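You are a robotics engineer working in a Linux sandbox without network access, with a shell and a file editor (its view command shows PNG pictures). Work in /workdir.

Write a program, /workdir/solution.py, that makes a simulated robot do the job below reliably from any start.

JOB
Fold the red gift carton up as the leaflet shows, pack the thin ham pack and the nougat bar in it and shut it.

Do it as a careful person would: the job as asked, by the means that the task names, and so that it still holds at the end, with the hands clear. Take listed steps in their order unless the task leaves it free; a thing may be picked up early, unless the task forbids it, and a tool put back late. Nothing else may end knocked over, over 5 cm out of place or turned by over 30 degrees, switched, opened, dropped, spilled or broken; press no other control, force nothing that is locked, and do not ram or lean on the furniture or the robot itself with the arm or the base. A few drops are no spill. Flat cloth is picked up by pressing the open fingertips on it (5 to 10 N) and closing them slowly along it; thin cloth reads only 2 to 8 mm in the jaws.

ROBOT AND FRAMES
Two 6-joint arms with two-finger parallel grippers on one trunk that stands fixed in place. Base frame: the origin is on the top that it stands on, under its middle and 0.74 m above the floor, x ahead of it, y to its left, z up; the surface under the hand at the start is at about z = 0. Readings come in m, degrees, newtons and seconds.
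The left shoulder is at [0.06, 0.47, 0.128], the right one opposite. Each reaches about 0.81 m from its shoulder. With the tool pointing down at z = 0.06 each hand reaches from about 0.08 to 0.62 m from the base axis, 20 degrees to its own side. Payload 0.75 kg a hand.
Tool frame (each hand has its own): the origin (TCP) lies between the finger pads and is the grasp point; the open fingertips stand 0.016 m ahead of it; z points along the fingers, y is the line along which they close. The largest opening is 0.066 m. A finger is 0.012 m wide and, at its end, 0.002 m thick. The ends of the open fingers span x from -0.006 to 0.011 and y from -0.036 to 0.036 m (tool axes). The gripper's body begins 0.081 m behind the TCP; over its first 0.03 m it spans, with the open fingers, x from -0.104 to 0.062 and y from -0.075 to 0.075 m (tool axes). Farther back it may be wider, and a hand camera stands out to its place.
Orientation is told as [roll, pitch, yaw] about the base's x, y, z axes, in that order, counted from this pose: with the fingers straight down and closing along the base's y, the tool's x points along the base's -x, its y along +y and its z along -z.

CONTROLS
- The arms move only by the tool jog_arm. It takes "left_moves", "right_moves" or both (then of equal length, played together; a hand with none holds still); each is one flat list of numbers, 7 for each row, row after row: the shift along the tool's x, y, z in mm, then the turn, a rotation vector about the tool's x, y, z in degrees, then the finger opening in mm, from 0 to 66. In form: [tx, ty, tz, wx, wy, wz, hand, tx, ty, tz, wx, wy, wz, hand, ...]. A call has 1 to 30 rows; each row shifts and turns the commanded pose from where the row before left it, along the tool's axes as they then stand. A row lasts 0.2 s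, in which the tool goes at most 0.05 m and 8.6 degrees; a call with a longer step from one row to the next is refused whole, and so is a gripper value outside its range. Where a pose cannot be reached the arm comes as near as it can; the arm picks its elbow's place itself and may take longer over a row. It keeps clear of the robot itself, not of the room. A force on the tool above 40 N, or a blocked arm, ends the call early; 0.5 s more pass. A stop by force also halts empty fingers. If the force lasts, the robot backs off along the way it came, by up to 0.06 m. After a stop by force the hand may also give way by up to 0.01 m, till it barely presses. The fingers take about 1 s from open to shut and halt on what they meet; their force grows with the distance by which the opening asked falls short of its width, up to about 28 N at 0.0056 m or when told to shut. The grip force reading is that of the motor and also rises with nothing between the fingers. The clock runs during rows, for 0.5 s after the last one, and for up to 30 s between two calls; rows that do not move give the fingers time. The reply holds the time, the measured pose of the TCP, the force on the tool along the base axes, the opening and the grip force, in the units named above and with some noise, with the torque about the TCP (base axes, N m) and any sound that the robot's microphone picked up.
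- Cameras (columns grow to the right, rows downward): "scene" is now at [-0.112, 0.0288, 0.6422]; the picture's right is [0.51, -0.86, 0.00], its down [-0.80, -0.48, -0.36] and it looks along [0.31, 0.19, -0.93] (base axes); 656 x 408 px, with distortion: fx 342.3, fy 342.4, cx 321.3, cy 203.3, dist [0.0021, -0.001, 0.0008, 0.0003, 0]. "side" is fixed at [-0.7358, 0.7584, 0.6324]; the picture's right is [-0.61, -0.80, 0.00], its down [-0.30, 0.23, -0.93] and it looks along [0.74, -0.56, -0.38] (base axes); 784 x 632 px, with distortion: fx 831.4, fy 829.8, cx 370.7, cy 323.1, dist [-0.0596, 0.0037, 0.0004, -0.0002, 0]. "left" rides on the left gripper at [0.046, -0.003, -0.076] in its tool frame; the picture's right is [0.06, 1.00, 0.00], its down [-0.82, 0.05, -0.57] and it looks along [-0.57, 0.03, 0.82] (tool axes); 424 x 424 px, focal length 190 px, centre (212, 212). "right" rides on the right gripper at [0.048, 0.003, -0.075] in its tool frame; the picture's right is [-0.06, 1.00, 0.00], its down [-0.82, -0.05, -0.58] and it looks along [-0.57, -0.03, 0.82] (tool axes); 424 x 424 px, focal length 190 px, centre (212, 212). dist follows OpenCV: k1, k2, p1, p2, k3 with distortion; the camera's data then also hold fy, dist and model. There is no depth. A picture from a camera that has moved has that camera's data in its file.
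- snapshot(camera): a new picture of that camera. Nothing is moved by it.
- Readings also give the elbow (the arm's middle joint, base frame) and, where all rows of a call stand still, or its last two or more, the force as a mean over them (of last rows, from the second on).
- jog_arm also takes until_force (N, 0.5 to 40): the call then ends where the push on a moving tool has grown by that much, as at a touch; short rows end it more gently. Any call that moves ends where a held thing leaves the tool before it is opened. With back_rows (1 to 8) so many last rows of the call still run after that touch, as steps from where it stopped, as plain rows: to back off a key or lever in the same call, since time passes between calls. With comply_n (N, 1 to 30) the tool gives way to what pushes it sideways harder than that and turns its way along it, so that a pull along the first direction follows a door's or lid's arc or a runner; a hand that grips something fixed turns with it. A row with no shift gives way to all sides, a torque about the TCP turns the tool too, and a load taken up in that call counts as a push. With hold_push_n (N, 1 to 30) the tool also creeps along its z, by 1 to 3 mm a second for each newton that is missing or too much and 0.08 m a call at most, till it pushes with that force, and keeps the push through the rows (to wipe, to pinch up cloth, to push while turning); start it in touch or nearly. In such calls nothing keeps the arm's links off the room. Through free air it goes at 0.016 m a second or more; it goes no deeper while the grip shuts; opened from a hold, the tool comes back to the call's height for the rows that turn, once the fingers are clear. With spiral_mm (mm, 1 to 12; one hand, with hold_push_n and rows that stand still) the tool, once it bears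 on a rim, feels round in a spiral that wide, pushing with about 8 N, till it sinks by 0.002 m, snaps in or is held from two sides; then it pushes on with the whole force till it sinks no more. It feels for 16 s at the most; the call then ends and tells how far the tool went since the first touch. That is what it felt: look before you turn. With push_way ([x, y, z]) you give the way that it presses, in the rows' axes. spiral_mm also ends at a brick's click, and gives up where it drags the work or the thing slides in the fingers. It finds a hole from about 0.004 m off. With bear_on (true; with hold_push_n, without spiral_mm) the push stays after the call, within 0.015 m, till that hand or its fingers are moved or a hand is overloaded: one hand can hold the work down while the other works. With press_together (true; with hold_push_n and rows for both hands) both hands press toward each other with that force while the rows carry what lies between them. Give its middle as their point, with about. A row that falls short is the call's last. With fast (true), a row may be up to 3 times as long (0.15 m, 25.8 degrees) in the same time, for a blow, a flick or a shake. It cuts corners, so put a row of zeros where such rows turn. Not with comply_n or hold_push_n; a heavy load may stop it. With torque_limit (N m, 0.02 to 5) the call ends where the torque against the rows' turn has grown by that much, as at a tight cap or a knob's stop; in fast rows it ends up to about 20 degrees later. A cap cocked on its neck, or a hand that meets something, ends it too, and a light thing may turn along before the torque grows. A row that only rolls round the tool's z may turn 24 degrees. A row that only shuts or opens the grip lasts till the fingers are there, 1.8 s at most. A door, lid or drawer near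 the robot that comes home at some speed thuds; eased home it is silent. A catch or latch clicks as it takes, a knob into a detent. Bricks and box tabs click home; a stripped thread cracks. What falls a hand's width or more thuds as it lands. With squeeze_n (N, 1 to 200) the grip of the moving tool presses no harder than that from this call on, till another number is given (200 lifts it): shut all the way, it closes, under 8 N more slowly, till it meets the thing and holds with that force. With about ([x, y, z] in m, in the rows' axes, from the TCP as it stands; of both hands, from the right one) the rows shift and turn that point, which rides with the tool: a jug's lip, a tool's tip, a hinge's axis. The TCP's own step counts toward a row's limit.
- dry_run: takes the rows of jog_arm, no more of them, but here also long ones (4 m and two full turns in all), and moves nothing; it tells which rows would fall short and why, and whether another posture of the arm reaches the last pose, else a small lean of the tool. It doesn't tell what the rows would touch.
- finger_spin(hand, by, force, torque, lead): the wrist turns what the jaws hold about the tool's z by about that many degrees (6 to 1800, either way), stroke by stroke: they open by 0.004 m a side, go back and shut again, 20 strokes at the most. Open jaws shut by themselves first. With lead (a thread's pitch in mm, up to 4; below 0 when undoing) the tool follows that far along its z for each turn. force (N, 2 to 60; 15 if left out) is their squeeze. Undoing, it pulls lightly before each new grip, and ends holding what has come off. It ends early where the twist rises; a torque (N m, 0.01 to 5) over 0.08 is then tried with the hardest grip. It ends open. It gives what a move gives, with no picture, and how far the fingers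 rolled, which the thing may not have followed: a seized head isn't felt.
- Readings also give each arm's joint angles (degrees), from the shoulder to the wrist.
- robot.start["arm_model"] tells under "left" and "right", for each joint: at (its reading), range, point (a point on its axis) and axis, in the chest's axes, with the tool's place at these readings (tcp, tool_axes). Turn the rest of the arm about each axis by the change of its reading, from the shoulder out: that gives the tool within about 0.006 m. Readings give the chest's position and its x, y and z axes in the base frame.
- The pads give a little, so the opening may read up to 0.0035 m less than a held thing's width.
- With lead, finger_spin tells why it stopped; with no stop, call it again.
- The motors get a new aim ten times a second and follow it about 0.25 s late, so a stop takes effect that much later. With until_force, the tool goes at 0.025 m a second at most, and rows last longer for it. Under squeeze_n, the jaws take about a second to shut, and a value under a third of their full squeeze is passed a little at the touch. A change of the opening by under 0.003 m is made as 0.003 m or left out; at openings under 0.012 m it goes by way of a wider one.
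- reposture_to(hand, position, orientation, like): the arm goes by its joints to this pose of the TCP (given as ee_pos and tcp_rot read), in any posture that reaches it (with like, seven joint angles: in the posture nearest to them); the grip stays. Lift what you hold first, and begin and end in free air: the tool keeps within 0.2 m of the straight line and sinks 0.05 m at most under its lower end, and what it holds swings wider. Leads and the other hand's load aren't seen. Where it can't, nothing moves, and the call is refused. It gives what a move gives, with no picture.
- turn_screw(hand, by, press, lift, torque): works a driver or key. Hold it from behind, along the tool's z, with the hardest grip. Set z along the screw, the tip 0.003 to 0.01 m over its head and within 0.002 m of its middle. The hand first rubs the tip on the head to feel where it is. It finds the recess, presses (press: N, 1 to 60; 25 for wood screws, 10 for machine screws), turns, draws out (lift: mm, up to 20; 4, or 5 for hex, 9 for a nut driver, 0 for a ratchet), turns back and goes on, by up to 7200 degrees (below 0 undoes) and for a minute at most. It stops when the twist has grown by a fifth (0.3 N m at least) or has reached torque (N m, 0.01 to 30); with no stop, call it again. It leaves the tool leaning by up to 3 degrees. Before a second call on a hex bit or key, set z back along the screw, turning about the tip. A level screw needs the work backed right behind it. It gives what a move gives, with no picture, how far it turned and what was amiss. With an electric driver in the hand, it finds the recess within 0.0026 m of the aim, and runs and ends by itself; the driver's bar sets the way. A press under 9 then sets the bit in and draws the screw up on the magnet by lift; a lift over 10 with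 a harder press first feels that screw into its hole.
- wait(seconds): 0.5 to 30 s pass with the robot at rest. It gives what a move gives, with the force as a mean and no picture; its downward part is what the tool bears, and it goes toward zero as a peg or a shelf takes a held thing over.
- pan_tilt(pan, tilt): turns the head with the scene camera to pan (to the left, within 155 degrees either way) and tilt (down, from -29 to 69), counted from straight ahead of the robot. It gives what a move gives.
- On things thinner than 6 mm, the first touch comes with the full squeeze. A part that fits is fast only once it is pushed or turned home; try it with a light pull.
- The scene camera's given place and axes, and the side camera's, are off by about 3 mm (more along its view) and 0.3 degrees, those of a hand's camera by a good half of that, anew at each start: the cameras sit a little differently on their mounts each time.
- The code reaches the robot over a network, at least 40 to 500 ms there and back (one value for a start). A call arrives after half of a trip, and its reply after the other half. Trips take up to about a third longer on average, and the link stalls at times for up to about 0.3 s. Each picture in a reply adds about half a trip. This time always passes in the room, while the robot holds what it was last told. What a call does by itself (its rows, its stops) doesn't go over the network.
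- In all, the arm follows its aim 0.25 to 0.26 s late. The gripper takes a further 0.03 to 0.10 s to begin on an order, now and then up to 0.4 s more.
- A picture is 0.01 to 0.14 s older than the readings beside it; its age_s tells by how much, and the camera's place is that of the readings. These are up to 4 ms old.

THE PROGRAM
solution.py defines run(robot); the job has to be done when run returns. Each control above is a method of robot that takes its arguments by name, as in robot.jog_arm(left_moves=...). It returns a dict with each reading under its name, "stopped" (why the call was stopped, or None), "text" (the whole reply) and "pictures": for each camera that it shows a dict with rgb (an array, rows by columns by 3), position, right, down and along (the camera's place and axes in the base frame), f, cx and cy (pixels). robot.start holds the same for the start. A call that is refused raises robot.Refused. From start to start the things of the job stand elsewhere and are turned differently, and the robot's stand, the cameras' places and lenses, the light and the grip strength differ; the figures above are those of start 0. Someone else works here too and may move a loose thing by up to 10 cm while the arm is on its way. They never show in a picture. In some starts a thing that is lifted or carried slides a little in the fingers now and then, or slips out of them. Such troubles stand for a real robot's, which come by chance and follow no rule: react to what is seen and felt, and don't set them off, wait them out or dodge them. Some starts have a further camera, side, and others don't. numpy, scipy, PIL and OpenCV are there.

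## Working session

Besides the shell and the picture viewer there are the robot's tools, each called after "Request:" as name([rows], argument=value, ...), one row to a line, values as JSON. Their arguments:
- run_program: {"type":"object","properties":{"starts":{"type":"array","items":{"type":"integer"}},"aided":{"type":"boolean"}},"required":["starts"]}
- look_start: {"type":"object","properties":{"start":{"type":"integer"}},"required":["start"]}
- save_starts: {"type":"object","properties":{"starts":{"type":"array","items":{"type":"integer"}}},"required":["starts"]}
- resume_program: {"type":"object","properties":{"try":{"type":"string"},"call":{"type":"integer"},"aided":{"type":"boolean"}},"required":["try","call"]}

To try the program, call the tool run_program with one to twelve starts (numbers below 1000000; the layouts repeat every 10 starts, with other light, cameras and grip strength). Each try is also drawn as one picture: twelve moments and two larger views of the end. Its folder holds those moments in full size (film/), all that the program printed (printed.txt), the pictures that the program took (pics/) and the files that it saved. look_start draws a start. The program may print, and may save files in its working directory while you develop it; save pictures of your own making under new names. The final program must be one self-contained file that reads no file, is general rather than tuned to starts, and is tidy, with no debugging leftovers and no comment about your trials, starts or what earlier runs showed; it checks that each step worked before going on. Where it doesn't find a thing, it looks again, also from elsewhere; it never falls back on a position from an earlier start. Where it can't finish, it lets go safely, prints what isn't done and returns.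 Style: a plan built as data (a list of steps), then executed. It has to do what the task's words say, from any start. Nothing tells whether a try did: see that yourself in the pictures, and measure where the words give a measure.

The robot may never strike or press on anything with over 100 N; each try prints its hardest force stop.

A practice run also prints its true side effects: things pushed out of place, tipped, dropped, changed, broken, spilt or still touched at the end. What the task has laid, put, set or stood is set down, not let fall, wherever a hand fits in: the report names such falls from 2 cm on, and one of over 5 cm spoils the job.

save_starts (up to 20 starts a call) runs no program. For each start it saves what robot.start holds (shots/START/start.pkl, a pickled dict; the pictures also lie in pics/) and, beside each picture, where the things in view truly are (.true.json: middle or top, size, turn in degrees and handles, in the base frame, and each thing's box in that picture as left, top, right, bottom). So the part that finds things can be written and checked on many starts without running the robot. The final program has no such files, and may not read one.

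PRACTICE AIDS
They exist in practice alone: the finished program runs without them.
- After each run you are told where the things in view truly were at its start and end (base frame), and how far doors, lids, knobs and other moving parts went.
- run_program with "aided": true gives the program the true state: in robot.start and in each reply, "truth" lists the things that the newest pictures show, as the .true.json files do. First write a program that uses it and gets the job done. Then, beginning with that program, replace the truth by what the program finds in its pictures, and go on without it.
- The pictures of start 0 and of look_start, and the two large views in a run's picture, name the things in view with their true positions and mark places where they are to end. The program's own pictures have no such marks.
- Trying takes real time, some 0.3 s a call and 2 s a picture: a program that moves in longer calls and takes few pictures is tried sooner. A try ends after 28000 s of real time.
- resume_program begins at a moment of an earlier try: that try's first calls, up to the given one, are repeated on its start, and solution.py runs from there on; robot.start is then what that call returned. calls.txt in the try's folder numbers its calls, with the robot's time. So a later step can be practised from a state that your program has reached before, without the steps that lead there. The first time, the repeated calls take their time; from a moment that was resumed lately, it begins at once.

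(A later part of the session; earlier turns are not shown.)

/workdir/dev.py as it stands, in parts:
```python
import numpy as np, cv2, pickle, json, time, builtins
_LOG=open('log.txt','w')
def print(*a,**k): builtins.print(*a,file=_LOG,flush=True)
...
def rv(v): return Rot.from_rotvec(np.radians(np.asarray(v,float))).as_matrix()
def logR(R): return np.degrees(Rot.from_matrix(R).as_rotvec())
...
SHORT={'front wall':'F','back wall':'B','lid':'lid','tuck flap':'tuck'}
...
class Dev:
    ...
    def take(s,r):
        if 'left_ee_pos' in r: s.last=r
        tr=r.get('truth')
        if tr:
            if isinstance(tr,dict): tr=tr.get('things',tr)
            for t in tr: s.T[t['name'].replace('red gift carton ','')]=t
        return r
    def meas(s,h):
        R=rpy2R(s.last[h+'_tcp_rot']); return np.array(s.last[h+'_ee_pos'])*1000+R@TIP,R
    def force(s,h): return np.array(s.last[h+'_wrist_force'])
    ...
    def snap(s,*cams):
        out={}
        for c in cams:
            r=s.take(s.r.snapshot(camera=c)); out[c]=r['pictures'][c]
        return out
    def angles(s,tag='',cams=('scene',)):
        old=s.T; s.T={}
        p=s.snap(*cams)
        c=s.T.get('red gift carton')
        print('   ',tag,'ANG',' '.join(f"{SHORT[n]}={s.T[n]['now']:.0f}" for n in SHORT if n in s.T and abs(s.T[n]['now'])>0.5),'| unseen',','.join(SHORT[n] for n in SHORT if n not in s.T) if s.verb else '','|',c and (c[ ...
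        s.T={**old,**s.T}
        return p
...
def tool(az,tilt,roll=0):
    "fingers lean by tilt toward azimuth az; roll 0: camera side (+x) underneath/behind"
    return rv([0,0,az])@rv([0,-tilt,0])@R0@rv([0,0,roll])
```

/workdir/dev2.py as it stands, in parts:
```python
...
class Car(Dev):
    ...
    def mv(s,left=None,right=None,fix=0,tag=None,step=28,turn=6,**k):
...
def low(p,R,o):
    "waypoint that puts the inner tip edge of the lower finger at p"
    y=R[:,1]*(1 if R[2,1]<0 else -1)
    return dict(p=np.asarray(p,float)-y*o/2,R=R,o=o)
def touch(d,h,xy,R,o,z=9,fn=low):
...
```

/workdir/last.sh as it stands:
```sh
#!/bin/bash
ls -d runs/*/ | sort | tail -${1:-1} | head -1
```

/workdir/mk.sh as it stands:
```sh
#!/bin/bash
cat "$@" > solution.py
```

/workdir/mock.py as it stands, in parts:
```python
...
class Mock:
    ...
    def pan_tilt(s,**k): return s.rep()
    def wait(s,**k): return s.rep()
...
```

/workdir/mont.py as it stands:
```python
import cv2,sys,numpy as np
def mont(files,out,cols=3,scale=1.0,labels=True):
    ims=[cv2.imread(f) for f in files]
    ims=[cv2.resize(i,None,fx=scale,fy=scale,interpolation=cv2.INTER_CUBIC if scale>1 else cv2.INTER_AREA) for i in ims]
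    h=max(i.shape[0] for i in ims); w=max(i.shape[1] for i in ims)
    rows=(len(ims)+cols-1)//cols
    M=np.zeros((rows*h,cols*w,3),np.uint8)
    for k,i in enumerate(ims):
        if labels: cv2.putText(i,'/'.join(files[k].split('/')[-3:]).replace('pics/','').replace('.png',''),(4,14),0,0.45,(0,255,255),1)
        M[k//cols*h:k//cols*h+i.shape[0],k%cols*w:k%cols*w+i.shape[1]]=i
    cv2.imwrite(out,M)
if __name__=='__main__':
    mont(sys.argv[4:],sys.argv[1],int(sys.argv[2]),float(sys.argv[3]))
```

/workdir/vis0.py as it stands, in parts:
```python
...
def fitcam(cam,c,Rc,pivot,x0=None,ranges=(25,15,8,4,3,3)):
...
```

View /workdir/start0/pics/000_side.png

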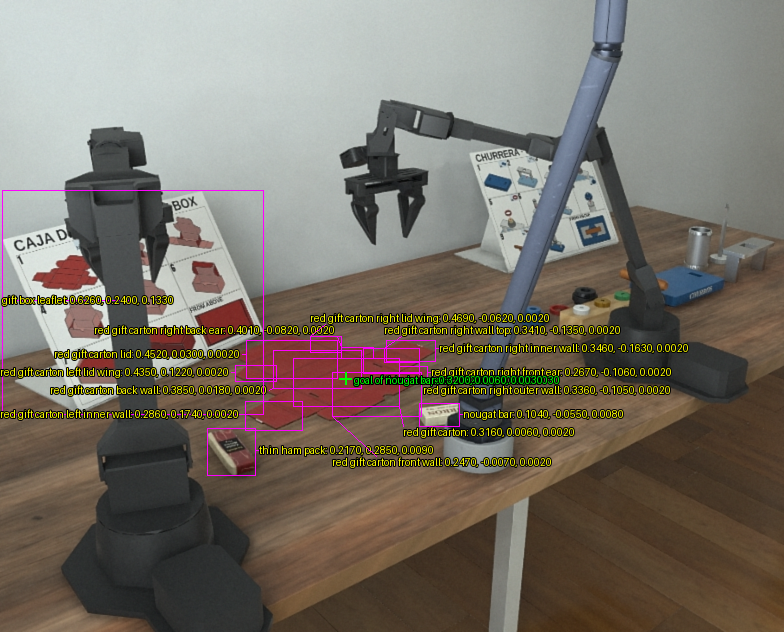

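```bash
cd /workdir; ls v; cat e2.py; cat runs/013_start0/log.txt | cut -c1-200; cat runs/015_start0/log.txt | cut -c1-200
```

```text
a.png
b.png
def run(robot):
    d=Car(robot); d.take(robot.pan_tilt(pan=0,tilt=58)); d.verb=False
    L=tool(0,25)
    d.mv(left=[([-40,0,120],L,0)],right=[([205,20,120],tool(180,20,90),40)])
    d.mv(left=[([-40,0,20],)],fix=2)
    d.mv(left=[([-40,0,7],),dict(F=[0,0,-8],n=3)],tag='press')
    for tilt,push in ((3,4),(20,4),(20,10),(62,4),(62,10)):
        R=tool(180,tilt,90); o=40
        d.mv(right=[dict(p=[190,20,110],F=[0,0,0]),dict(R=R)])
        d.mv(right=[low([203,20,15],R,o)],fix=2)
        z=7
        while True:
            d.mv(right=[low([203,20,z],R,o)])
            e=d.at('right')[2]-d.tg['right'][0][2]
            if e>3.2 or z<-8: break
            z-=1.5
        z0=z+e; print('tilt',tilt,push,'touch at',z0)
        d.mv(right=[low([196,20,z0-1.5],R,o)],step=2,tag='in')
        d.mv(right=[dict(F=[-push,0,0],n=4)],tag='push')
        for dz in (1,3,6,10,20):
            d.mv(right=[low([196,20,z0+dz],R,o)],step=1,tag='up')
            if dz in (3,10): d.angles(cams=('right',))
        d.mv(right=[dict(F=[0,0,0]),low([215,20,30],R,o)]); d.angles(); d.sync()
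press t=10.5 | l tg[25. 40.  8.] e[-0.7 -3.1  0.4] F[ 2.6  1.3 14.5]
== 15 0 8 1
touch right 3.2 10.0
push t=21.7 | r tg[ 25.  -81.5   5. ] e[3.5 5.2 2.3] F[ 5.6 -9.3  3.2] w31.2
12 t=25.0 | r tg[ 25.  -80.9  18.1] e[3.9 6.3 0.3] F[ 1.9 -5.9 -2. ] w31.2
     ANG F=4 B=3 | unseen  | ([0.318, 0.006, 0.004], -79.0, 3)
    rel ANG F=1 | unseen  | ([0.318, 0.006, 0.002], -79.0, 0)
== 15 0 8 3
touch right 3.0 8.1
push t=37.6 | r tg[ 25.  -81.5   4.9] e[-1.3  4.3  2.3] F[ 5.1 -9.1  1.7] w31.2
12 t=39.2 | r tg[ 25.  -80.9  17.9] e[-1.2  4.7 -2.2] F[ 0.3 -7.1 -3.8] w31.2
     ANG F=4 B=3 | unseen  | ([0.319, 0.006, 0.003], -80.0, 3)
    rel ANG F=1 | unseen  | ([0.319, 0.006, 0.002], -80.0, 0)
== 15 0 4 3
touch right 3.3 7.7
push t=50.9 | r tg[ 25.  -81.5   5.1] e[-0.5  3.8  2.2] F[ 2.6 -4.2 -0.1] w30.4
12 t=52.4 | r tg[ 25.  -80.9  18.2] e[ 3.4  9.7 -0.3] F[ 0.4 -0.4 -3. ] w30.0
     ANG F=1 | unseen  | ([0.319, 0.006, 0.002], -80.0, 0)
    rel ANG F=1 | unseen  | ([0.319, 0.006, 0.002], -80.0, 0)
== 28 0 8 3
touch right 4.2 5.5
push t=65.5 | r tg[ 25.  -82.8   9.2] e[-0.3  4.8  4. ] F[ 2.3 -7.4  1.3] w31.2
12 t=67.0 | r tg[ 25.  -82.1  22.2] e[ 4.5 16.7  5.7] F[-1.5  0.1 -2.7] w30.0
     ANG  | unseen  | ([0.319, 0.006, 0.002], -80.0, 0)
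    rel ANG  | unseen  | ([0.319, 0.006, 0.002], -80.0, 0)
== 28 0 4 3
touch right 4.2 7.1
push t=77.9 | r tg[ 25.  -82.8   9.2] e[-1.7  4.5  2.1] F[ 3.3 -2.   0.9] w30.0
12 t=79.4 | r tg[ 25.  -82.1  22.2] e[ 0.7  6.9 -0.1] F[-0.3 -0.5 -2.8] w30.0
     ANG  | unseen  | ([0.319, 0.006, 0.002], -80.0, 0)
    rel ANG  | unseen  | ([0.319, 0.006, 0.002], -80.0, 0)
== 8 0 8 3
touch right 2.4 14.4
push t=92.7 | r tg[ 25.  -81.1   2.5] e[-2.7  4.5  2.5] F[ 5.4 -9.4  4. ] w31.2
12 t=94.3 | r tg[ 25.  -80.5  15.5] e[-2.4  4.6 -4.5] F[-0.4 -7.2 -3.9] w31.2
     ANG F=4 B=1 | unseen  | ([0.32, 0.006, 0.003], -79.0, 1)
    rel ANG F=1 | unseen  | ([0.32, 0.006, 0.002], -79.0, 0)
== 15 25 8 3
touch right 4.3 5.6
push t=105.9 | r tg[ 25.  -81.5   6.1] e[-2.2  3.1  3.7] F[ 2.8 -8.3 -0.1] w31.2
12 t=107.4 | r tg[ 25.  -80.9  19.2] e[ 1.6 18.7  7.6] F[ 0.2 -0.9 -2.8] w30.0
     ANG  | unseen  | ([0.323, 0.007, 0.002], -79.0, 0)
    rel ANG  | unseen  | ([0.323, 0.007, 0.002], -79.0, 0)
press t=10.2 | l tg[25. 15.  7.] e[-2.2 -1.3 -1. ] F[ 2.4  1.  13. ]
touch right 2.8 8.3
[0, 0, -6] t=21.4 | r tg[  25.  -103.2    4.9] e[ 2.7 -1.7 -0.1] F[ 1.  -0.3 -0.8] w23.9
[0, 0, -14] t=23.1 | r tg[  25.  -103.2    4.9] e[ 2.6 -2.1 -0.2] F[-4.   2.9 10.9] w23.2
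[6, 0, -14] t=24.9 | r tg[  25.  -103.2    4.9] e[ 4.3 -2.8 -0.3] F[-10.6   3.   10.1] w23.2
[-6, 0, -14] t=26.7 | r tg[  25.  -103.2    4.9] e[ 3.4 -3.2 -0. ] F[10.2 -1.5  8.3] w23.6
[0, 0, -14] t=28.4 | r tg[  25.  -103.2    4.9] e[ 3.3 -3.2 -0. ] F[0.6 1.4 7.5] w23.6
[0, 6, -14] t=30.2 | r tg[  25.  -103.2    4.9] e[ 3.4 -2.4 -0.1] F[-1.  -5.7  6.1] w24.3
[0, -6, -14] t=31.9 | r tg[  25.  -103.2    4.9] e[ 3.6 -3.  -0.3] F[-1.   7.8 10.1] w22.4
[0, 0, -20] t=33.7 | r tg[  25.  -103.2    4.9] e[ 3.6 -2.7 -0.3] F[-2.   2.5 13.9] w23.2
[0, 0, -6] t=35.5 | r tg[  25.  -103.2    4.9] e[ 3.9 -2.5  0.6] F[ 3.8 -2.   1.1] w23.9
in t=39.8 | r tg[ 25.  -82.2   4.9] e[ 2.1 -5.  -0.1] F[ 4.9 -2.6  1.1] w23.9
push t=41.3 | r tg[ 25.  -82.2   4.9] e[3.  3.4 0.3] F[ 2.8 -7.8  2.3] w25.1
unload t=43.1 | r tg[ 25.  -82.2   4.9] e[1.3 7.8 3.9] F[ 3.8 -8.5  0.3] w25.1
2 t=44.5 | r tg[ 25.  -82.7   6.8] e[3.  8.5 1.6] F[-4.9  1.2 -1. ] w24.3
     ANG F=1 | unseen  | ([0.322, 0.007, 0.002], -80.0, 0)
4 t=46.2 | r tg[ 25.  -82.6   8.7] e[ 7.4 18.6  3.6] F[-4.3  2.3 -1.3] w23.9
     ANG F=1 | unseen  | ([0.322, 0.007, 0.002], -80.0, 0)
7 t=47.9 | r tg[ 25.  -82.4  11.6] e[ 9.4 19.7  2.8] F[-3.2  2.3 -2.2] w23.9
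     ANG F=1 | unseen  | ([0.322, 0.007, 0.002], -80.0, 0)
in t=52.6 | r tg[ 25.  -82.2   4.9] e[ 2.7 -5.1 -0.1] F[ 3.  -3.2  2.9] w23.9
push t=54.0 | r tg[ 25.  -82.2   4.9] e[ 7.3 11.3  0.5] F[  4.6 -10.3   1.3] w25.1
unload t=55.8 | r tg[ 25.  -82.2   4.9] e[ 6.5 14.7  1.6] F[ 2.7 -7.4 -1.3] w25.1
2 t=57.2 | r tg[ 25.  -82.7   6.8] e[ 9.  27.   5.8] F[-3.6  2.3 -0.6] w23.9
     ANG Ro=1 | unseen  | ([0.33, 0.008, 0.002], -79.0, 0)
4 t=58.9 | r tg[ 25.  -82.6   8.7] e[10.8 28.7  5.8] F[-4.7  2.7 -0.6] w23.9
     ANG Ro=1 | unseen  | ([0.33, 0.008, 0.002], -79.0, 0)
7 t=60.6 | r tg[ 25.  -82.4  11.6] e[13.4 29.8  4.2] F[-4.8  3.  -1. ] w23.9
     ANG Ro=1 | unseen  | ([0.33, 0.008, 0.002], -79.0, 0)
in t=65.5 | r tg[ 25.  -82.2   4.9] e[ 3.6 -3.1 -0.2] F[ 3.8 -3.   1.7] w23.9
push t=66.9 | r tg[ 25.  -82.2   4.9] e[ 9.9 18.4  1.2] F[ 3.2 -9.2  0.5] w25.1
unload t=68.6 | r tg[ 25.  -82.2   4.9] e[14.2 39.9  7.1] F[ 0.5 -0.6 -1. ] w23.9
2 t=70.0 | r tg[ 25.  -82.7   6.8] e[13.5 38.1  8.9] F[-3.1  3.4 -1.9] w23.9
     ANG Ro=1 | unseen  | ([0.334, 0.01, 0.002], -79.0, 0)
4 t=71.8 | r tg[ 25.  -82.6   8.7] e[14.7 37.6  7.9] F[-4.   3.1 -1.5] w23.9
     ANG Ro=1 | unseen  | ([0.334, 0.01, 0.002], -79.0, 0)
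7 t=73.5 | r tg[ 25.  -82.4  11.6] e[15.2 36.9  6.3] F[-3.7  2.1 -1.7] w23.9
     ANG Ro=1 | unseen  | ([0.334, 0.01, 0.002], -79.0, 0)
```

```bash
cd /workdir; cat > e5.py <<'EOF'
def run(robot):
    d=Car(robot); d.take(robot.pan_tilt(pan=0,tilt=58)); d.verb=False
    L=tool(0,40)
    R=tool(180,10,90); o=60; Y=20
    d.mv(left=[([-60,Y,120],L,0)],right=[([205,Y,120],R,o)])
    d.mv(left=[([-50,Y,20],)],fix=2)
    d.mv(left=[([-50,Y,7],),dict(F=[2,0,-10],n=3)],tag='press')
    z0=touch(d,'right',(203,Y),R,o,z=6)
    d.mv(right=[low([196,Y,z0-1.5],R,o)],step=2,tag='in')
    d.mv(right=[dict(F=[-4,0,0],n=4)],tag='push')
    d.mv(right=[low([196,Y,z0+6],R,o)],step=1,tag='up')
    d.mv(right=[low([194,Y,z0+20],R,o)],step=2,tag='up'); d.angles(cams=('right',))
    d.mv(right=[low([186,Y,z0+35],R,o)],step=3,tag='up'); d.angles(cams=('right',))
    d.mv(right=[dict(low([170,Y,45],R,o),F=[0,0,0])],step=3,tag='in'); d.angles(cams=('right','side'))
    for x,z in ((150,42),(130,38),(110,35),(90,35)):
        d.mv(right=[low([x,Y,z],R,o)],step=4,tag='in'); d.angles(cams=('right','side'))
    for x in (110,130,150):
        d.mv(right=[low([x,Y,35],R,o)],step=4,tag='back'); d.angles(cams=('right',))
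    d.angles(cams=('side',))
    d.take(robot.wait(seconds=20)); d.angles('waited',('right',))
    for top in (110,130,150):
        a=np.radians(top); R2=tool(180,10,90)
        d.mv(right=[low([90,Y,40],R,o),low([85.6+45*np.cos(a)+3,Y,45*np.sin(a)+2],R2,o)],step=5,tag=str(top)); d.angles('held',cams=('right','side'))
        d.mv(right=[low([90,Y,40],R,o),low([140,Y,35],R,o)],step=5); d.angles('released',cams=('right','side'))
EOF
./mk.sh kin.py dev.py dev2.py e5.py; python3 mock.py
```

```text
mock ok 65 calls 68 s
```

Request:
run_program(starts=[0], aided=true)

```text
start 0: the program ran to its end; ended at 102 s after 63 calls; force stops 0; side effects: gift is still touched; picture: runs/016_start0/film.png
truly, at the start (base frame, m): red gift carton middle [0.316, 0.006, 0.002], turned -80.0 degrees; thin ham pack middle [0.217, 0.285, 0.009], turned -9.0 degrees; red gift carton inside top [0.32, 0.006, 0.003], turned -80.0 degrees; nougat bar middle [0.104, -0.055, 0.008], turned 67.0 degrees; red gift carton right outer wall middle [0.336, -0.105, 0.002], turned to -0.0 degrees (shut 90.0, open 0.0); red gift carton right wall top middle [0.341, -0.135, 0.002], turned to -0.0 degrees (shut 90.0, open 0.0); red gift carton right inner wall middle [0.346, -0.163, 0.002], turned to -0.0 degrees (shut 90.0, open 0.0); red gift carton right back ear middle [0.401, -0.082, 0.002], turned to 0.0 degrees (shut 90.0, open 0.0); red gift carton right front ear middle [0.267, -0.106, 0.002], turned to -0.0 degrees (shut 90.0, open 0.0); red gift carton back wall middle [0.385, 0.018, 0.002], turned to -0.0 degrees (shut 90.0, open 0.0); red gift carton front wall middle [0.247, -0.007, 0.002], turned to 0.0 degrees (shut 90.0, open 0.0); gift box leaflet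 middle [0.626, 0.24, 0.133], turned -75.0 degrees; red gift carton right lid wing middle [0.469, -0.062, 0.002], turned to 0.0 degrees (shut 90.0, open 0.0); red gift carton lid middle [0.452, 0.03, 0.002], turned to -0.0 degrees (shut 90.0, open 0.0); red gift carton left inner wall middle [0.286, 0.174, 0.002], turned to -0.0 degrees (shut 90.0, open 0.0); red gift carton left lid wing middle [0.435, 0.122, 0.002], turned to 0.0 degrees (shut 90.0, open 0.0)
truly, at the end (base frame, m): red gift carton middle [0.315, 0.006, 0.002], turned -80.0 degrees; thin ham pack middle [0.217, 0.285, 0.009], turned -9.0 degrees; red gift carton inside top [0.319, 0.007, 0.003], turned -80.0 degrees; nougat bar middle [0.104, -0.055, 0.008], turned 67.0 degrees; red gift carton right outer wall middle [0.335, -0.105, 0.002], turned to 0.0 degrees (shut 90.0, open 0.0); red gift carton right wall top middle [0.34, -0.134, 0.002], turned to 0.7 degrees (shut 90.0, open 0.0); red gift carton left outer wall middle [0.295, 0.117, 0.002], turned to 0.0 degrees (shut 90.0, open 0.0); red gift carton right back ear middle [0.4, -0.081, 0.002], turned to 0.0 degrees (shut 90.0, open 0.0); red gift carton left back ear middle [0.365, 0.117, 0.002], turned to 0.0 degrees (shut 90.0, open 0.0); red gift carton right inner wall middle [0.345, -0.163, 0.002], turned to 0.9 degrees (shut 90.0, open 0.0); red gift carton back wall middle [0.384, 0.018, 0.002], turned to 0.0 degrees (shut 90.0, open 0.0); red gift carton left wall top middle [0.29, 0.146, 0.002], turned to -0.0 degrees (shut 90.0, open 0.0); red gift carton right front ear middle [0.266, -0.105, 0.002], turned to -0.0 degrees (shut 90.0, open 0.0); red gift carton left front ear middle [0.23, 0.093, 0.002], turned to 0.0 degrees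 (shut 90.0, open 0.0); red gift carton front wall middle [0.247, -0.006, 0.002], turned to -0.0 degrees (shut 90.0, open 0.0); red gift carton left inner wall middle [0.285, 0.175, 0.002], turned to -0.0 degrees (shut 90.0, open 0.0)
truly, parts that move: red gift carton right outer wall turns from 90 (shut) to 0 (open) degrees: -0 at the start, -0 to 2 on the way, 0 at the end; red gift carton right wall top turns from 90 (shut) to 0 (open) degrees: -0 at the start, -0 to 0.8 on the way, 0.7 at the end; red gift carton right inner wall turns from 90 (shut) to 0 (open) degrees: -0 at the start, -0 to 1 on the way, 0.9 at the end; red gift carton right back ear turns from 90 (shut) to 0 (open) degrees: 0 at the start, 0 to 0 on the way, 0 at the end; red gift carton right front ear turns from 90 (shut) to 0 (open) degrees: -0 at the start, -0 to -0 on the way, -0 at the end; red gift carton back wall turns from 90 (shut) to 0 (open) degrees: -0 at the start, -0 to -0 on the way, 0 at the end; red gift carton front wall turns from 90 (shut) to 0 (open) degrees: 0 at the start, 0 to 0 on the way, -0 at the end; red gift carton right lid wing turns from 90 (shut) to 0 (open) degrees: 0 at the start, 0 to 0 on the way, 0 at the end
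```

```bash
cd /workdir; cat $(./last.sh)log.txt | cut -c1-200; ls $(./last.sh)pics
```

```text
press t=9.6 | l tg[-50.  20.   7.] e[-0.3 -0.3  1. ] F[ 1.8  1.4 10.3]
touch right 1.9 10.5
in t=20.5 | r tg[166.5  20.    5.6] e[7.  3.5 1.6] F[ 4.2 -5.8  6.2] w60.4
push t=22.1 | r tg[166.5  20.    5.6] e[-0.1  3.1  1.7] F[ 3.3 -1.8  3.2] w60.4
up t=24.5 | r tg[166.5  20.   13.1] e[-0.   1.8 -1. ] F[ 0.9  1.7 -2.6] w60.0
up t=26.9 | r tg[164.5  20.   27.1] e[-3.2 -2.4 -0.7] F[ 0.4 -0.7 -1.3] w60.0
     ANG Rt=1 Ri=1 | unseen  | ([0.316, 0.006, 0.002], -80.0, 0)
up t=29.3 | r tg[156.5  20.   42.1] e[-3.8 -4.2 -2.3] F[ 0.8  0.9 -2.3] w60.0
     ANG Rt=1 Ri=1 | unseen  | ([0.316, 0.006, 0.002], -80.0, 0)
in t=31.6 | r tg[140.5  20.   50.2] e[ 4.1  0.7 -0.2] F[ 3.1 -3.6  0.4] w60.0
     ANG Rt=1 Ri=1 | unseen  | ([0.316, 0.006, 0.002], -80.0, 0)
in t=34.4 | r tg[120.5  20.   47.2] e[ 4.8  1.1 -0.1] F[ 3.7 -3.5 -0.2] w60.0
     ANG Rt=1 Ri=1 | unseen  | ([0.316, 0.006, 0.002], -80.0, 0)
in t=37.3 | r tg[100.5  20.   43.2] e[ 5.4  1.5 -1.4] F[ 2.9 -2.1 -0.8] w60.0
     ANG Rt=1 Ri=1 | unseen  | ([0.316, 0.006, 0.002], -80.0, 0)
in t=40.1 | r tg[80.5 20.  40.2] e[4.4 3.3 0.2] F[ 3.4 -3.6 -1.1] w60.0
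     ANG Rt=1 Ri=1 | unseen  | ([0.316, 0.006, 0.002], -80.0, 0)
in t=42.6 | r tg[60.5 20.  40.2] e[ 4.   3.  -0.6] F[ 4.3 -4.4  0.1] w60.0
     ANG Rt=1 Ri=1 | unseen  | ([0.316, 0.006, 0.002], -80.0, 0)
back t=45.2 | r tg[80.5 20.  40.2] e[ 3.4  2.  -3.4] F[-4.   4.  -0.1] w60.0
     ANG Rt=1 Ri=1 | unseen  | ([0.316, 0.006, 0.002], -80.0, 0)
back t=47.4 | r tg[100.5  20.   40.2] e[ 3.6  1.6 -2.8] F[-3.4  4.4 -0.2] w60.0
     ANG Rt=1 Ri=1 | unseen  | ([0.316, 0.006, 0.002], -80.0, 0)
back t=49.5 | r tg[120.5  20.   40.2] e[ 2.9  0.6 -4.3] F[-3.1  4.1 -0.9] w60.0
     ANG Rt=1 Ri=1 | unseen  | ([0.316, 0.006, 0.002], -80.0, 0)
     ANG Rt=1 Ri=1 | unseen  | ([0.316, 0.006, 0.002], -80.0, 0)
    waited ANG Rt=1 Ri=1 | unseen  | ([0.315, 0.006, 0.002], -80.0, 0)
110 t=75.6 | r tg[43.7 20.  49.5] e[ 5.6  1.6 -0.3] F[ 3.9 -3.6 -0.7] w60.0
    held ANG Rt=1 | unseen  | ([0.315, 0.006, 0.002], -80.0, 0)
    released ANG Rt=1 Ri=1 | unseen  | ([0.315, 0.006, 0.002], -80.0, 0)
130 t=85.3 | r tg[30.1 20.  41.7] e[ 4.5  2.3 -0.4] F[ 4.4 -3.5 -0.2] w60.0
    held ANG Rt=1 | unseen  | ([0.315, 0.006, 0.002], -80.0, 0)
    released ANG Rt=1 Ri=1 | unseen  | ([0.315, 0.006, 0.002], -80.0, 0)
150 t=96.0 | r tg[20.1 20.  29.7] e[ 4.   0.6 -2.6] F[ 3.7 -4.9  0.3] w60.0
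    held ANG Rt=1 | unseen  | ([0.315, 0.006, 0.002], -80.0, 0)
    released ANG Rt=1 Ri=1 | unseen  | ([0.315, 0.006, 0.002], -80.0, 0)
000_left.json
000_left.png
000_right.json
000_right.png
000_scene.json
000_scene.png
000_side.json
000_side.png
023_right.json
023_right.png
026_right.json
026_right.png
028_right.json
028_right.png
029_side.json
029_side.png
032_right.json
032_right.png
033_side.json
033_side.png
036_right.json
036_right.png
037_side.json
037_side.png
039_right.json
039_right.png
040_side.json
040_side.png
043_right.json
043_right.png
044_side.json
044_side.png
046_right.json
046_right.png
048_right.json
048_right.png
051_right.json
051_right.png
052_side.json
052_side.png
055_right.json
055_right.png
057_right.json
057_right.png
058_side.json
058_side.png
061_right.json
061_right.png
062_side.json
062_side.png
065_right.json
065_right.png
066_side.json
066_side.png
069_right.json
069_right.png
070_side.json
070_side.png
073_right.json
073_right.png
074_side.json
074_side.png
077_right.json
077_right.png
078_side.json
078_side.png
```

```bash
cd /workdir; cat > e6.py <<'EOF'
def run(robot):
    d=Car(robot); d.take(robot.pan_tilt(pan=0,tilt=58)); d.verb=False
    L=tool(0,40)
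    R=tool(180,10,90); o=60; Y=20
    d.mv(left=[([-60,Y,120],L,0)],right=[([205,Y,120],R,o)])
    d.mv(left=[([-50,Y,20],)],fix=2)
    d.mv(left=[([-50,Y,7],),dict(F=[2,0,-22],n=3)],tag='press')
    z0=touch(d,'right',(203,Y),R,o,z=6)
    p=low([203,Y,z0],R,o)['p']
    d.mv(right=[dict(p=p+[0,0,-.5],n=2)],tag='rest')
    for sq in (4,):
        d.mv(right=[dict(o=0),dict(n=10)],squeeze_n=sq,tag='squeeze'); print(d.last['right_gripper_force'])
    for dz in (2,4,7,12,20,30):
        d.mv(right=[dict(p=p+[0,0,dz],n=3)],tag='up');  print(d.last['right_gripper_force']); d.angles(cams=('right',))
    w=d.last['right_gripper_width']*1000
    if w<5: return
    d.mv(right=[dict(p=p+[-10,0,42],n=5)],tag='up'); d.angles(cams=('right','side'))
    d.mv(right=[dict(p=p+[-25,0,50],n=5)],tag='up'); d.angles(cams=('right','side'))
    print(d.last['text'])
EOF
./mk.sh kin.py dev.py dev2.py e6.py; python3 mock.py
```

```text
mock ok 30 calls 30 s
```

Request:
run_program(starts=[0], aided=true)

```text
start 0: the program ran to its end; ended at 37 s after 28 calls; force stops 0; side effects: gift is still touched; picture: runs/017_start0/film.png
truly, at the start (base frame, m): red gift carton middle [0.316, 0.006, 0.002], turned -80.0 degrees; thin ham pack middle [0.217, 0.285, 0.009], turned -9.0 degrees; red gift carton inside top [0.32, 0.006, 0.003], turned -80.0 degrees; nougat bar middle [0.104, -0.055, 0.008], turned 67.0 degrees; red gift carton right outer wall middle [0.336, -0.105, 0.002], turned to -0.0 degrees (shut 90.0, open 0.0); red gift carton right wall top middle [0.341, -0.135, 0.002], turned to -0.0 degrees (shut 90.0, open 0.0); red gift carton right inner wall middle [0.346, -0.163, 0.002], turned to -0.0 degrees (shut 90.0, open 0.0); red gift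 carton right back ear middle [0.401, -0.082, 0.002], turned to 0.0 degrees (shut 90.0, open 0.0); red gift carton right front ear middle [0.267, -0.106, 0.002], turned to -0.0 degrees (shut 90.0, open 0.0); red gift carton back wall middle [0.385, 0.018, 0.002], turned to -0.0 degrees (shut 90.0, open 0.0); red gift carton front wall middle [0.247, -0.007, 0.002], turned to 0.0 degrees (shut 90.0, open 0.0); gift box leaflet middle [0.626, 0.24, 0.133], turned -75.0 degrees; red gift carton right lid wing middle [0.469, -0.062, 0.002], turned to 0.0 degrees (shut 90.0, open 0.0); red gift carton lid middle [0.452, 0.03, 0.002], turned to -0.0 degrees (shut 90.0, open 0.0); red gift carton left inner wall middle [0.286, 0.174, 0.002], turned to -0.0 degrees (shut 90.0, open 0.0); red gift carton left lid wing middle [0.435, 0.122, 0.002], turned to 0.0 degrees (shut 90.0, open 0.0)
truly, at the end (base frame, m): red gift carton middle [0.316, 0.006, 0.002], turned -80.0 degrees; thin ham pack middle [0.217, 0.285, 0.009], turned -9.0 degrees; red gift carton inside top [0.32, 0.006, 0.003], turned -80.0 degrees; nougat bar middle [0.104, -0.055, 0.008], turned 67.0 degrees; red gift carton right inner wall middle [0.346, -0.163, 0.002], turned to -0.0 degrees (shut 90.0, open 0.0); red gift carton right wall top middle [0.341, -0.135, 0.002], turned to 0.0 degrees (shut 90.0, open 0.0); red gift carton left outer wall middle [0.296, 0.116, 0.002], turned to 0.0 degrees (shut 90.0, open 0.0); red gift carton left back ear middle [0.365, 0.117, 0.002], turned to 0.1 degrees (shut 90.0, open 0.0); red gift carton back wall middle [0.385, 0.018, 0.002], turned to 0.0 degrees (shut 90.0, open 0.0); red gift carton right outer wall middle [0.336, -0.105, 0.002], turned to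 0.0 degrees (shut 90.0, open 0.0); red gift carton left wall top middle [0.29, 0.146, 0.002], turned to -0.0 degrees (shut 90.0, open 0.0); red gift carton left front ear middle [0.231, 0.093, 0.002], turned to 0.0 degrees (shut 90.0, open 0.0); red gift carton right back ear middle [0.401, -0.082, 0.002], turned to 0.0 degrees (shut 90.0, open 0.0); red gift carton front wall middle [0.247, -0.007, 0.002], turned to 0.0 degrees (shut 90.0, open 0.0); red gift carton left inner wall middle [0.285, 0.174, 0.002], turned to -0.0 degrees (shut 90.0, open 0.0); red gift carton left lid wing middle [0.435, 0.122, 0.002], turned to -0.0 degrees (shut 90.0, open 0.0)
truly, parts that move: red gift carton right outer wall turns from 90 (shut) to 0 (open) degrees: -0 at the start, -0 to -0 on the way, 0 at the end; red gift carton right wall top turns from 90 (shut) to 0 (open) degrees: -0 at the start, -0 to -0 on the way, 0 at the end; red gift carton right inner wall turns from 90 (shut) to 0 (open) degrees: -0 at the start, -0 to -0 on the way, -0 at the end; red gift carton right back ear turns from 90 (shut) to 0 (open) degrees: 0 at the start, 0 to 0 on the way, 0 at the end; red gift carton right front ear turns from 90 (shut) to 0 (open) degrees: -0 at the start, -0 to -0 on the way, -0 at the end; red gift carton back wall turns from 90 (shut) to 0 (open) degrees: -0 at the start, -0 to -0 on the way, 0 at the end; red gift carton front wall turns from 90 (shut) to 0 (open) degrees: 0 at the start, 0 to 0 on the way, 0 at the end; red gift carton right lid wing turns from 90 (shut) to 0 (open) degrees: 0 at the start, 0 to 0 on the way, 0 at the end
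```

```bash
cd /workdir; cat $(./last.sh)log.txt | cut -c1-200
```

```text
press t=9.6 | l tg[-50.  20.   7.] e[-0.7 -1.2  0.7] F[ 3.6  1.7 18.5]
touch right 1.8 10.9
rest t=20.4 | r tg[173.5  20.    6.5] e[ 0.1 -1.1  1.4] F[-0.1 -1.7 -0.6] w60.0
squeeze t=26.9 | r tg[173.5  20.    6.5] e[-0.2  1.9  2.7] F[-0.3  0.4  0.3]
3.0
up t=28.3 | r tg[173.5  20.    9. ] e[-0.1  1.5  0.4] F[-0.4  1.  -2.8]
3.1
     ANG  | unseen  | ([0.316, 0.005, 0.002], -80.0, 0)
up t=30.0 | r tg[173.5  20.   11. ] e[ 0.2  1.  -0.2] F[-0.9  1.7 -1.6]
3.3
     ANG  | unseen  | ([0.316, 0.005, 0.002], -80.0, 0)
up t=31.8 | r tg[173.5  20.   14. ] e[ 0.2  0.3 -0.5] F[-1.3  1.5 -1.9]
2.8
     ANG  | unseen  | ([0.316, 0.005, 0.002], -80.0, 0)
up t=33.5 | r tg[173.5  20.   19. ] e[ 1.5 -1.1 -2. ] F[ 0.2  0.1 -2.6]
2.7
     ANG  | unseen  | ([0.316, 0.005, 0.002], -80.0, 0)
up t=35.2 | r tg[173.5  20.   27. ] e[ 1.4 -0.9 -2.1] F[ 0.4 -0.1 -2.8]
3.3
     ANG  | unseen  | ([0.316, 0.005, 0.002], -80.0, 0)
up t=37.0 | r tg[173.5  20.   37. ] e[ 1.5 -1.2 -2. ] F[ 0.3  0.7 -3.3]
2.8
     ANG  | unseen  | ([0.316, 0.006, 0.002], -80.0, 0)
```

```bash
cd /workdir; D=$(./last.sh); ls ${D}pics; python3 mont.py v/a.png 3 1.2 runs/016_start0/pics/023_right.png $(ls ${D}pics/*right.png | sed -n '2p;7p')
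```

```text
000_left.json
000_left.png
000_right.json
000_right.png
000_scene.json
000_scene.png
000_side.json
000_side.png
022_right.json
022_right.png
024_right.json
024_right.png
026_right.json
026_right.png
029_right.json
029_right.png
031_right.json
031_right.png
033_right.json
033_right.png
```

View /workdir/v/a.png

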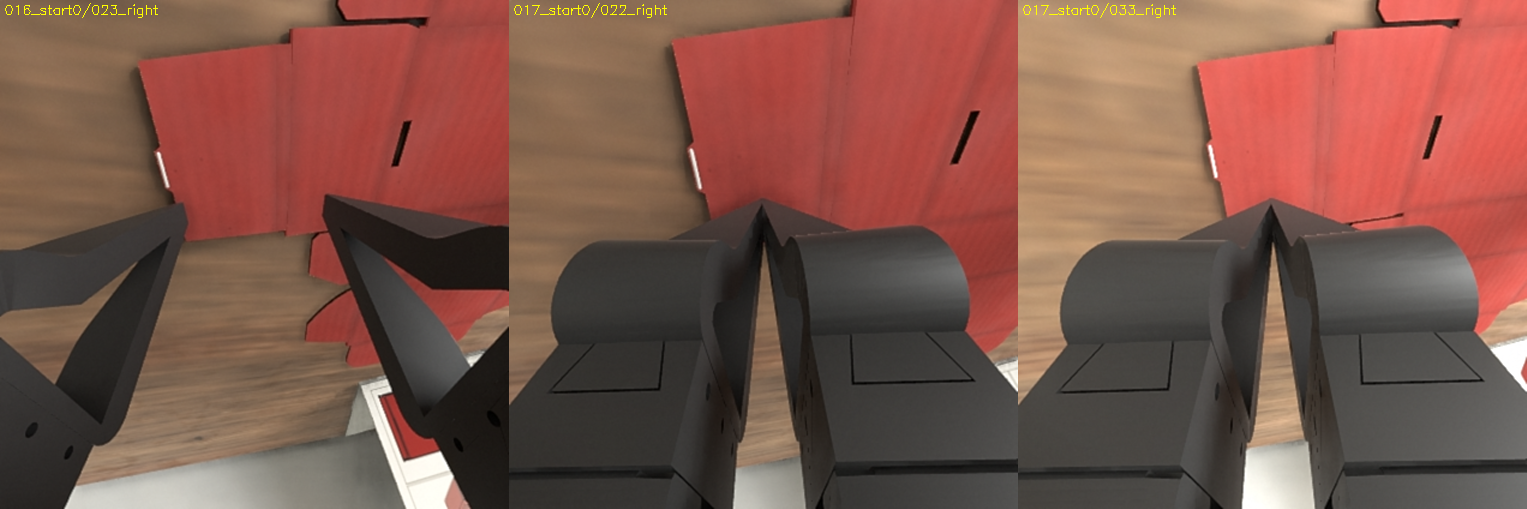

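```bash
cd /workdir; cat > dev3.py <<'EOF'
def see(d,h,tag='',o=None,side=1):
    cam=d.angles_q(h) if hasattr(d,'angles_q') else d.snap(h)[h]
    p,R=d.meas(h)
    x0=d.__dict__.setdefault('x0',{}).get(h)
    if x0 is None: x0=np.r_[d.DP[h],logR(d.DR[h])]
    x,res,n,*_=fitcam(cam,d.c,d.Rc,p,x0=x0,ranges=(12,6,3,3))
    d.x0[h]=x
    pt=d.Rc.T@(p+x[:3]-d.c); Rt=d.Rc.T@rv(x[3:])@R
    w=1000*d.last[h+'_gripper_width']
    y=Rt[:,1]*(1 if Rt[2,1]<0 else -1)
    lo=pt+y*w/2; pr=d.Rc.T@(p-d.c)+y*w/2
    ang=' '.join(f"{SHORT[n]}={d.T[n]['now']:.0f}" for n in SHORT if n in d.T and abs(d.T[n]['now'])>0.5)
    print(f"  SEE {tag} low true{lo} read{pr} d{lo-pr} dr{d.Rc.T@x[3:]} F{d.Rc.T@d.force(h)} w{w:.1f} g{d.last[h+'_gripper_force']} res{res:.2f}/{n} {ang}")
    return lo,Rt
EOF
cat > e7.py <<'EOF'
def run(robot):
    d=Car(robot); d.take(robot.pan_tilt(pan=0,tilt=58)); d.verb=False
    L=tool(0,40)
    R=tool(180,10,90); o=60; Y=20
    d.mv(left=[([-60,Y,120],L,0)],right=[([205,Y,120],R,o)])
    d.mv(left=[([-50,Y,20],)],fix=2)
    d.mv(left=[([-50,Y,7],),dict(F=[2,0,-22],n=3)],tag='press')
    see(d,'right','high')
    for z in (40,15,8,5,3,1,-1,-3,-6,-3,-1,1,3,5,1,-1):
        d.mv(right=[low([205,Y,z],R,o)]); see(d,'right',str(z))
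    for o2 in (54,48,44,40,36,30,20):
        d.mv(right=[dict(o=o2,n=2)]); see(d,'right','o%d'%o2)
    p=d.tg['right'][0]
    for dz in (2,4,6,9,14,20):
        d.mv(right=[dict(p=p+[0,0,dz],n=2)]); see(d,'right','up%d'%dz)
EOF
sed -i 's/^import numpy as np, cv2, pickle, json$/import numpy as np, cv2/' vis0.py
./mk.sh kin.py dev.py dev2.py vis0.py dev3.py e7.py; grep -n "def project\|def moved\|def redness\|def outline\|def rect" solution.py
```

```text
199:def project(cam,P):
206:def rect(cam,c,yaw,res=0.5,z=3,xr=(-220,220),yr=(-120,250)):
215:def outline(step=4):
224:def redness(rgb):
227:def moved(cam,x,pivot):
```

Request:
run_program(starts=[0], aided=true)

```text
start 0: the program ran to its end; ended at 55 s after 64 calls; force stops 0; side effects: gift is still touched; picture: runs/018_start0/film.png
truly, at the start (base frame, m): red gift carton middle [0.316, 0.006, 0.002], turned -80.0 degrees; thin ham pack middle [0.217, 0.285, 0.009], turned -9.0 degrees; red gift carton inside top [0.32, 0.006, 0.003], turned -80.0 degrees; nougat bar middle [0.104, -0.055, 0.008], turned 67.0 degrees; red gift carton right outer wall middle [0.336, -0.105, 0.002], turned to -0.0 degrees (shut 90.0, open 0.0); red gift carton right wall top middle [0.341, -0.135, 0.002], turned to -0.0 degrees (shut 90.0, open 0.0); red gift carton right inner wall middle [0.346, -0.163, 0.002], turned to -0.0 degrees (shut 90.0, open 0.0); red gift carton right back ear middle [0.401, -0.082, 0.002], turned to 0.0 degrees (shut 90.0, open 0.0); red gift carton right front ear middle [0.267, -0.106, 0.002], turned to -0.0 degrees (shut 90.0, open 0.0); red gift carton back wall middle [0.385, 0.018, 0.002], turned to -0.0 degrees (shut 90.0, open 0.0); red gift carton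 front wall middle [0.247, -0.007, 0.002], turned to 0.0 degrees (shut 90.0, open 0.0); gift box leaflet middle [0.626, 0.24, 0.133], turned -75.0 degrees; red gift carton right lid wing middle [0.469, -0.062, 0.002], turned to 0.0 degrees (shut 90.0, open 0.0); red gift carton lid middle [0.452, 0.03, 0.002], turned to -0.0 degrees (shut 90.0, open 0.0); red gift carton left inner wall middle [0.286, 0.174, 0.002], turned to -0.0 degrees (shut 90.0, open 0.0); red gift carton left lid wing middle [0.435, 0.122, 0.002], turned to 0.0 degrees (shut 90.0, open 0.0)
truly, at the end (base frame, m): red gift carton middle [0.316, 0.006, 0.002], turned -80.0 degrees; thin ham pack middle [0.217, 0.285, 0.009], turned -9.0 degrees; red gift carton inside top [0.32, 0.007, 0.003], turned -80.0 degrees; nougat bar middle [0.104, -0.055, 0.008], turned 67.0 degrees; red gift carton right inner wall middle [0.346, -0.163, 0.002], turned to -0.1 degrees (shut 90.0, open 0.0); red gift carton right wall top middle [0.341, -0.134, 0.002], turned to -0.1 degrees (shut 90.0, open 0.0); red gift carton left outer wall middle [0.296, 0.117, 0.002], turned to 0.1 degrees (shut 90.0, open 0.0); red gift carton left back ear middle [0.365, 0.117, 0.002], turned to 0.1 degrees (shut 90.0, open 0.0); red gift carton back wall middle [0.385, 0.018, 0.002], turned to 0.0 degrees (shut 90.0, open 0.0); red gift carton right outer wall middle [0.336, -0.105, 0.002], turned to 0.1 degrees (shut 90.0, open 0.0); red gift carton left wall top middle [0.29, 0.146, 0.002], turned to -0.0 degrees (shut 90.0, open 0.0); red gift carton right back ear middle [0.401, -0.081, 0.002], turned to 0.0 degrees (shut 90.0, open 0.0); red gift carton left front ear middle [0.231, 0.093, 0.002], turned to 0.0 degrees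 (shut 90.0, open 0.0); red gift carton front wall middle [0.247, -0.007, 0.002], turned to 0.0 degrees (shut 90.0, open 0.0); red gift carton left inner wall middle [0.285, 0.174, 0.002], turned to -0.0 degrees (shut 90.0, open 0.0); red gift carton right front ear middle [0.267, -0.106, 0.002], turned to -0.0 degrees (shut 90.0, open 0.0)
truly, parts that move: red gift carton right outer wall turns from 90 (shut) to 0 (open) degrees: -0 at the start, -0 to 0.1 on the way, 0.1 at the end; red gift carton right wall top turns from 90 (shut) to 0 (open) degrees: -0 at the start, -0.1 to 0.1 on the way, -0.1 at the end; red gift carton right inner wall turns from 90 (shut) to 0 (open) degrees: -0 at the start, -0.1 to 0.1 on the way, -0.1 at the end; red gift carton right back ear turns from 90 (shut) to 0 (open) degrees: 0 at the start, 0 to 0 on the way, 0 at the end; red gift carton right front ear turns from 90 (shut) to 0 (open) degrees: -0 at the start, -0 to -0 on the way, -0 at the end; red gift carton back wall turns from 90 (shut) to 0 (open) degrees: -0 at the start, -0 to -0 on the way, 0 at the end; red gift carton front wall turns from 90 (shut) to 0 (open) degrees: 0 at the start, 0 to 0 on the way, 0 at the end; red gift carton right lid wing turns from 90 (shut) to 0 (open) degrees: 0 at the start, 0 to 0 on the way, 0 at the end
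```

```bash
cd /workdir; cat $(./last.sh)log.txt | cut -c1-200
```

```text
press t=9.6 | l tg[-50.  20.   7.] e[-0.2 -2.3  0.7] F[ 2.7  2.2 19.8]
  SEE high low true[233.2  20.5 122.3] read[236.8  20.8 119.4] d[-3.6 -0.4  2.9] dr[ 0.7  0.3 -1.7] F[-1.2  4.5 -0.8] w60.0 g0.1 res0.18/120 
  SEE 40 low true[200.8  20.4  49.1] read[203.1  19.2  46.9] d[-2.3  1.2  2.2] dr[ 0.6  0.1 -1.6] F[ 0.9 -0.1  2. ] w60.0 g0.1 res0.18/115 
  SEE 15 low true[200.1  22.8  24.5] read[201.8  21.4  22.6] d[-1.7  1.5  1.9] dr[ 0.6  0.3 -1.6] F[-0.8  0.3  0.8] w60.0 g0.1 res0.26/113 
  SEE 8 low true[199.9  23.   15.8] read[201.5  21.4  13.8] d[-1.6  1.6  2. ] dr[ 0.7  0.1 -1.5] F[-0.3  0.4  1.3] w60.0 g0.1 res0.21/105 
  SEE 5 low true[199.4  23.3  12. ] read[201.2  21.6  10. ] d[-1.8  1.7  2. ] dr[ 0.6  0.2 -1.5] F[-0.2  0.8  1. ] w60.0 g0.0 res0.20/104 
  SEE 3 low true[200.   23.   10.2] read[201.7  21.1   8.3] d[-1.8  1.9  1.9] dr[ 0.7  0.1 -1.6] F[-0.4  1.1  1.7] w60.0 g0.2 res0.20/104 
  SEE 1 low true[200.   22.8   8.2] read[201.6  21.    6.4] d[-1.6  1.8  1.8] dr[ 0.7  0.1 -1.5] F[-0.2  1.2  2. ] w60.0 g0.1 res0.21/100 
  SEE -1 low true[200.4  22.2   6.8] read[202.   20.7   5. ] d[-1.6  1.5  1.8] dr[ 0.7  0.1 -1.5] F[-1.1 -0.   2.3] w60.0 g0.1 res0.15/99 
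  SEE -3 low true[200.   23.    4.4] read[201.5  21.    2.4] d[-1.5  2.   2. ] dr[ 0.7  0.1 -1.5] F[-0.3 -0.   2.7] w60.0 g0.1 res0.21/99 
  SEE -6 low true[199.7  22.8   2.1] read[201.5  21.2   0.2] d[-1.7  1.6  1.8] dr[ 0.7  0.  -1.5] F[ 0.9 -0.5  6.7] w60.0 g0.0 res0.19/99 
  SEE -3 low true[199.2  23.9   4.2] read[200.7  22.    2.2] d[-1.5  1.8  2. ] dr[ 0.7  0.1 -1.5] F[ 1.2 -0.4 -1.9] w60.0 g0.1 res0.20/99 
  SEE -1 low true[199.8  23.4   4.6] read[201.5  21.6   2.9] d[-1.7  1.7  1.7] dr[ 0.7  0.  -1.5] F[-1.4  0.7 -1. ] w60.0 g0.1 res0.17/98 
  SEE 1 low true[199.9  24.2   6.1] read[201.5  22.5   4.1] d[-1.7  1.8  2. ] dr[ 0.7  0.1 -1.5] F[ 0.   0.2 -2. ] w60.0 g0.1 res0.19/99 
  SEE 3 low true[199.8  24.1   8.9] read[201.5  22.3   6.8] d[-1.7  1.8  2.1] dr[ 0.8  0.  -1.5] F[-1.1  1.8 -2.3] w60.0 g0.2 res0.17/100 
  SEE 5 low true[200.4  23.3  10.7] read[201.9  21.6   8.7] d[-1.4  1.7  1.9] dr[ 0.6  0.1 -1.5] F[ 1.   0.9 -2.3] w60.0 g0.2 res0.17/100 
  SEE 1 low true[200.1  22.8   7.8] read[201.6  21.    5.8] d[-1.5  1.8  2. ] dr[ 0.7  0.1 -1.5] F[-0.   1.1  0.9] w60.0 g0.0 res0.23/100 
  SEE -1 low true[200.3  23.    5.3] read[201.7  21.2   3.2] d[-1.4  1.8  2.1] dr[ 0.7  0.1 -1.6] F[-0.5  0.8  1.1] w60.0 g0.1 res0.23/100 
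  SEE o54 low true[197.1  22.1   3.8] read[198.2  20.1   2. ] d[-1.1  2.   1.8] dr[ 0.3  1.  -1.5] F[-0.   1.   0.2] w54.0 g0.1 res0.29/92 
  SEE o48 low true[196.3  23.1   1.4] read[197.1  20.4   0.1] d[-0.9  2.7  1.4] dr[-2.1  6.  -1.2] F[ 1.1 -0.7  1.1] w48.6 g0.2 res0.53/69 
  SEE o44 low true[196.4  23.3   3.1] read[197.6  21.4   1.4] d[-1.2  1.9  1.7] dr[ 0.4  1.3 -1.6] F[1.  1.6 0.9] w43.3 g1.2 res0.19/53 
  SEE o40 low true[197.   23.1   1.7] read[197.4  21.2   0.2] d[-0.4  1.9  1.4] dr[ 0.6  4.  -2.2] F[1.9 0.5 0.2] w40.7 g1.3 res0.26/48 
  SEE o36 low true[196.5  23.    2.2] read[197.3  22.4   1.4] d[-0.8  0.6  0.7] dr[ 7.8  0.7 -1.4] F[3.5 0.3 0.5] w36.5 g1.2 res0.16/41 
  SEE o30 low true[196.9  23.4   1.7] read[197.5  22.9   1.8] d[-0.6  0.5 -0.1] dr[11.   0.4 -1.4] F[ 5.  -0.5  0.2] w31.2 g1.6 res0.17/36 
  SEE o20 low true[196.6  25.6   2.2] read[196.5  24.6   0. ] d[0.  1.  2.1] dr[ 4.  12.7 -2.7] F[ 7.2 -1.1  0.6] w21.3 g3.4 res0.37/24 
  SEE up2 low true[184.7  20.9   2.5] read[184.2  20.2   5.7] d[ 0.5  0.7 -3.2] dr[15.1  3.1 -1.5] F[ 0.1 -0.9 -2.3] w20.1 g0.1 res0.22/28 
  SEE up4 low true[183.7  21.5   6.3] read[182.9  21.9   8.2] d[ 0.8 -0.3 -1.9] dr[13.6  3.9 -1.5] F[ 0.1 -0.6 -2.8] w20.1 g0.1 res0.25/29 
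  SEE up6 low true[183.5  21.1   9.7] read[182.6  21.9  11.1] d[ 0.9 -0.8 -1.4] dr[12.8  3.6 -1.5] F[ 0.6 -0.6 -2.5] w20.1 g0.1 res0.20/28 
  SEE up9 low true[183.2  20.3  12.5] read[182.5  21.8  14.3] d[ 0.7 -1.5 -1.8] dr[12.9  2.7 -1.4] F[ 0.   0.7 -2.2] w20.1 g0.1 res0.16/28 
  SEE up14 low true[184.4  19.   17.3] read[182.9  20.6  18.3] d[ 1.5 -1.6 -1. ] dr[ 8.2  6.  -1.6] F[ 0.7 -0.7 -2.2] w20.1 g0.0 res0.21/32 
  SEE up20 low true[183.   19.7  24.9] read[182.1  21.7  24.8] d[ 0.9 -2.   0.1] dr[ 7.7  3.9 -1.6] F[ 0.5 -0.3 -2.4] w20.1 g0.1 res0.21/34 
```

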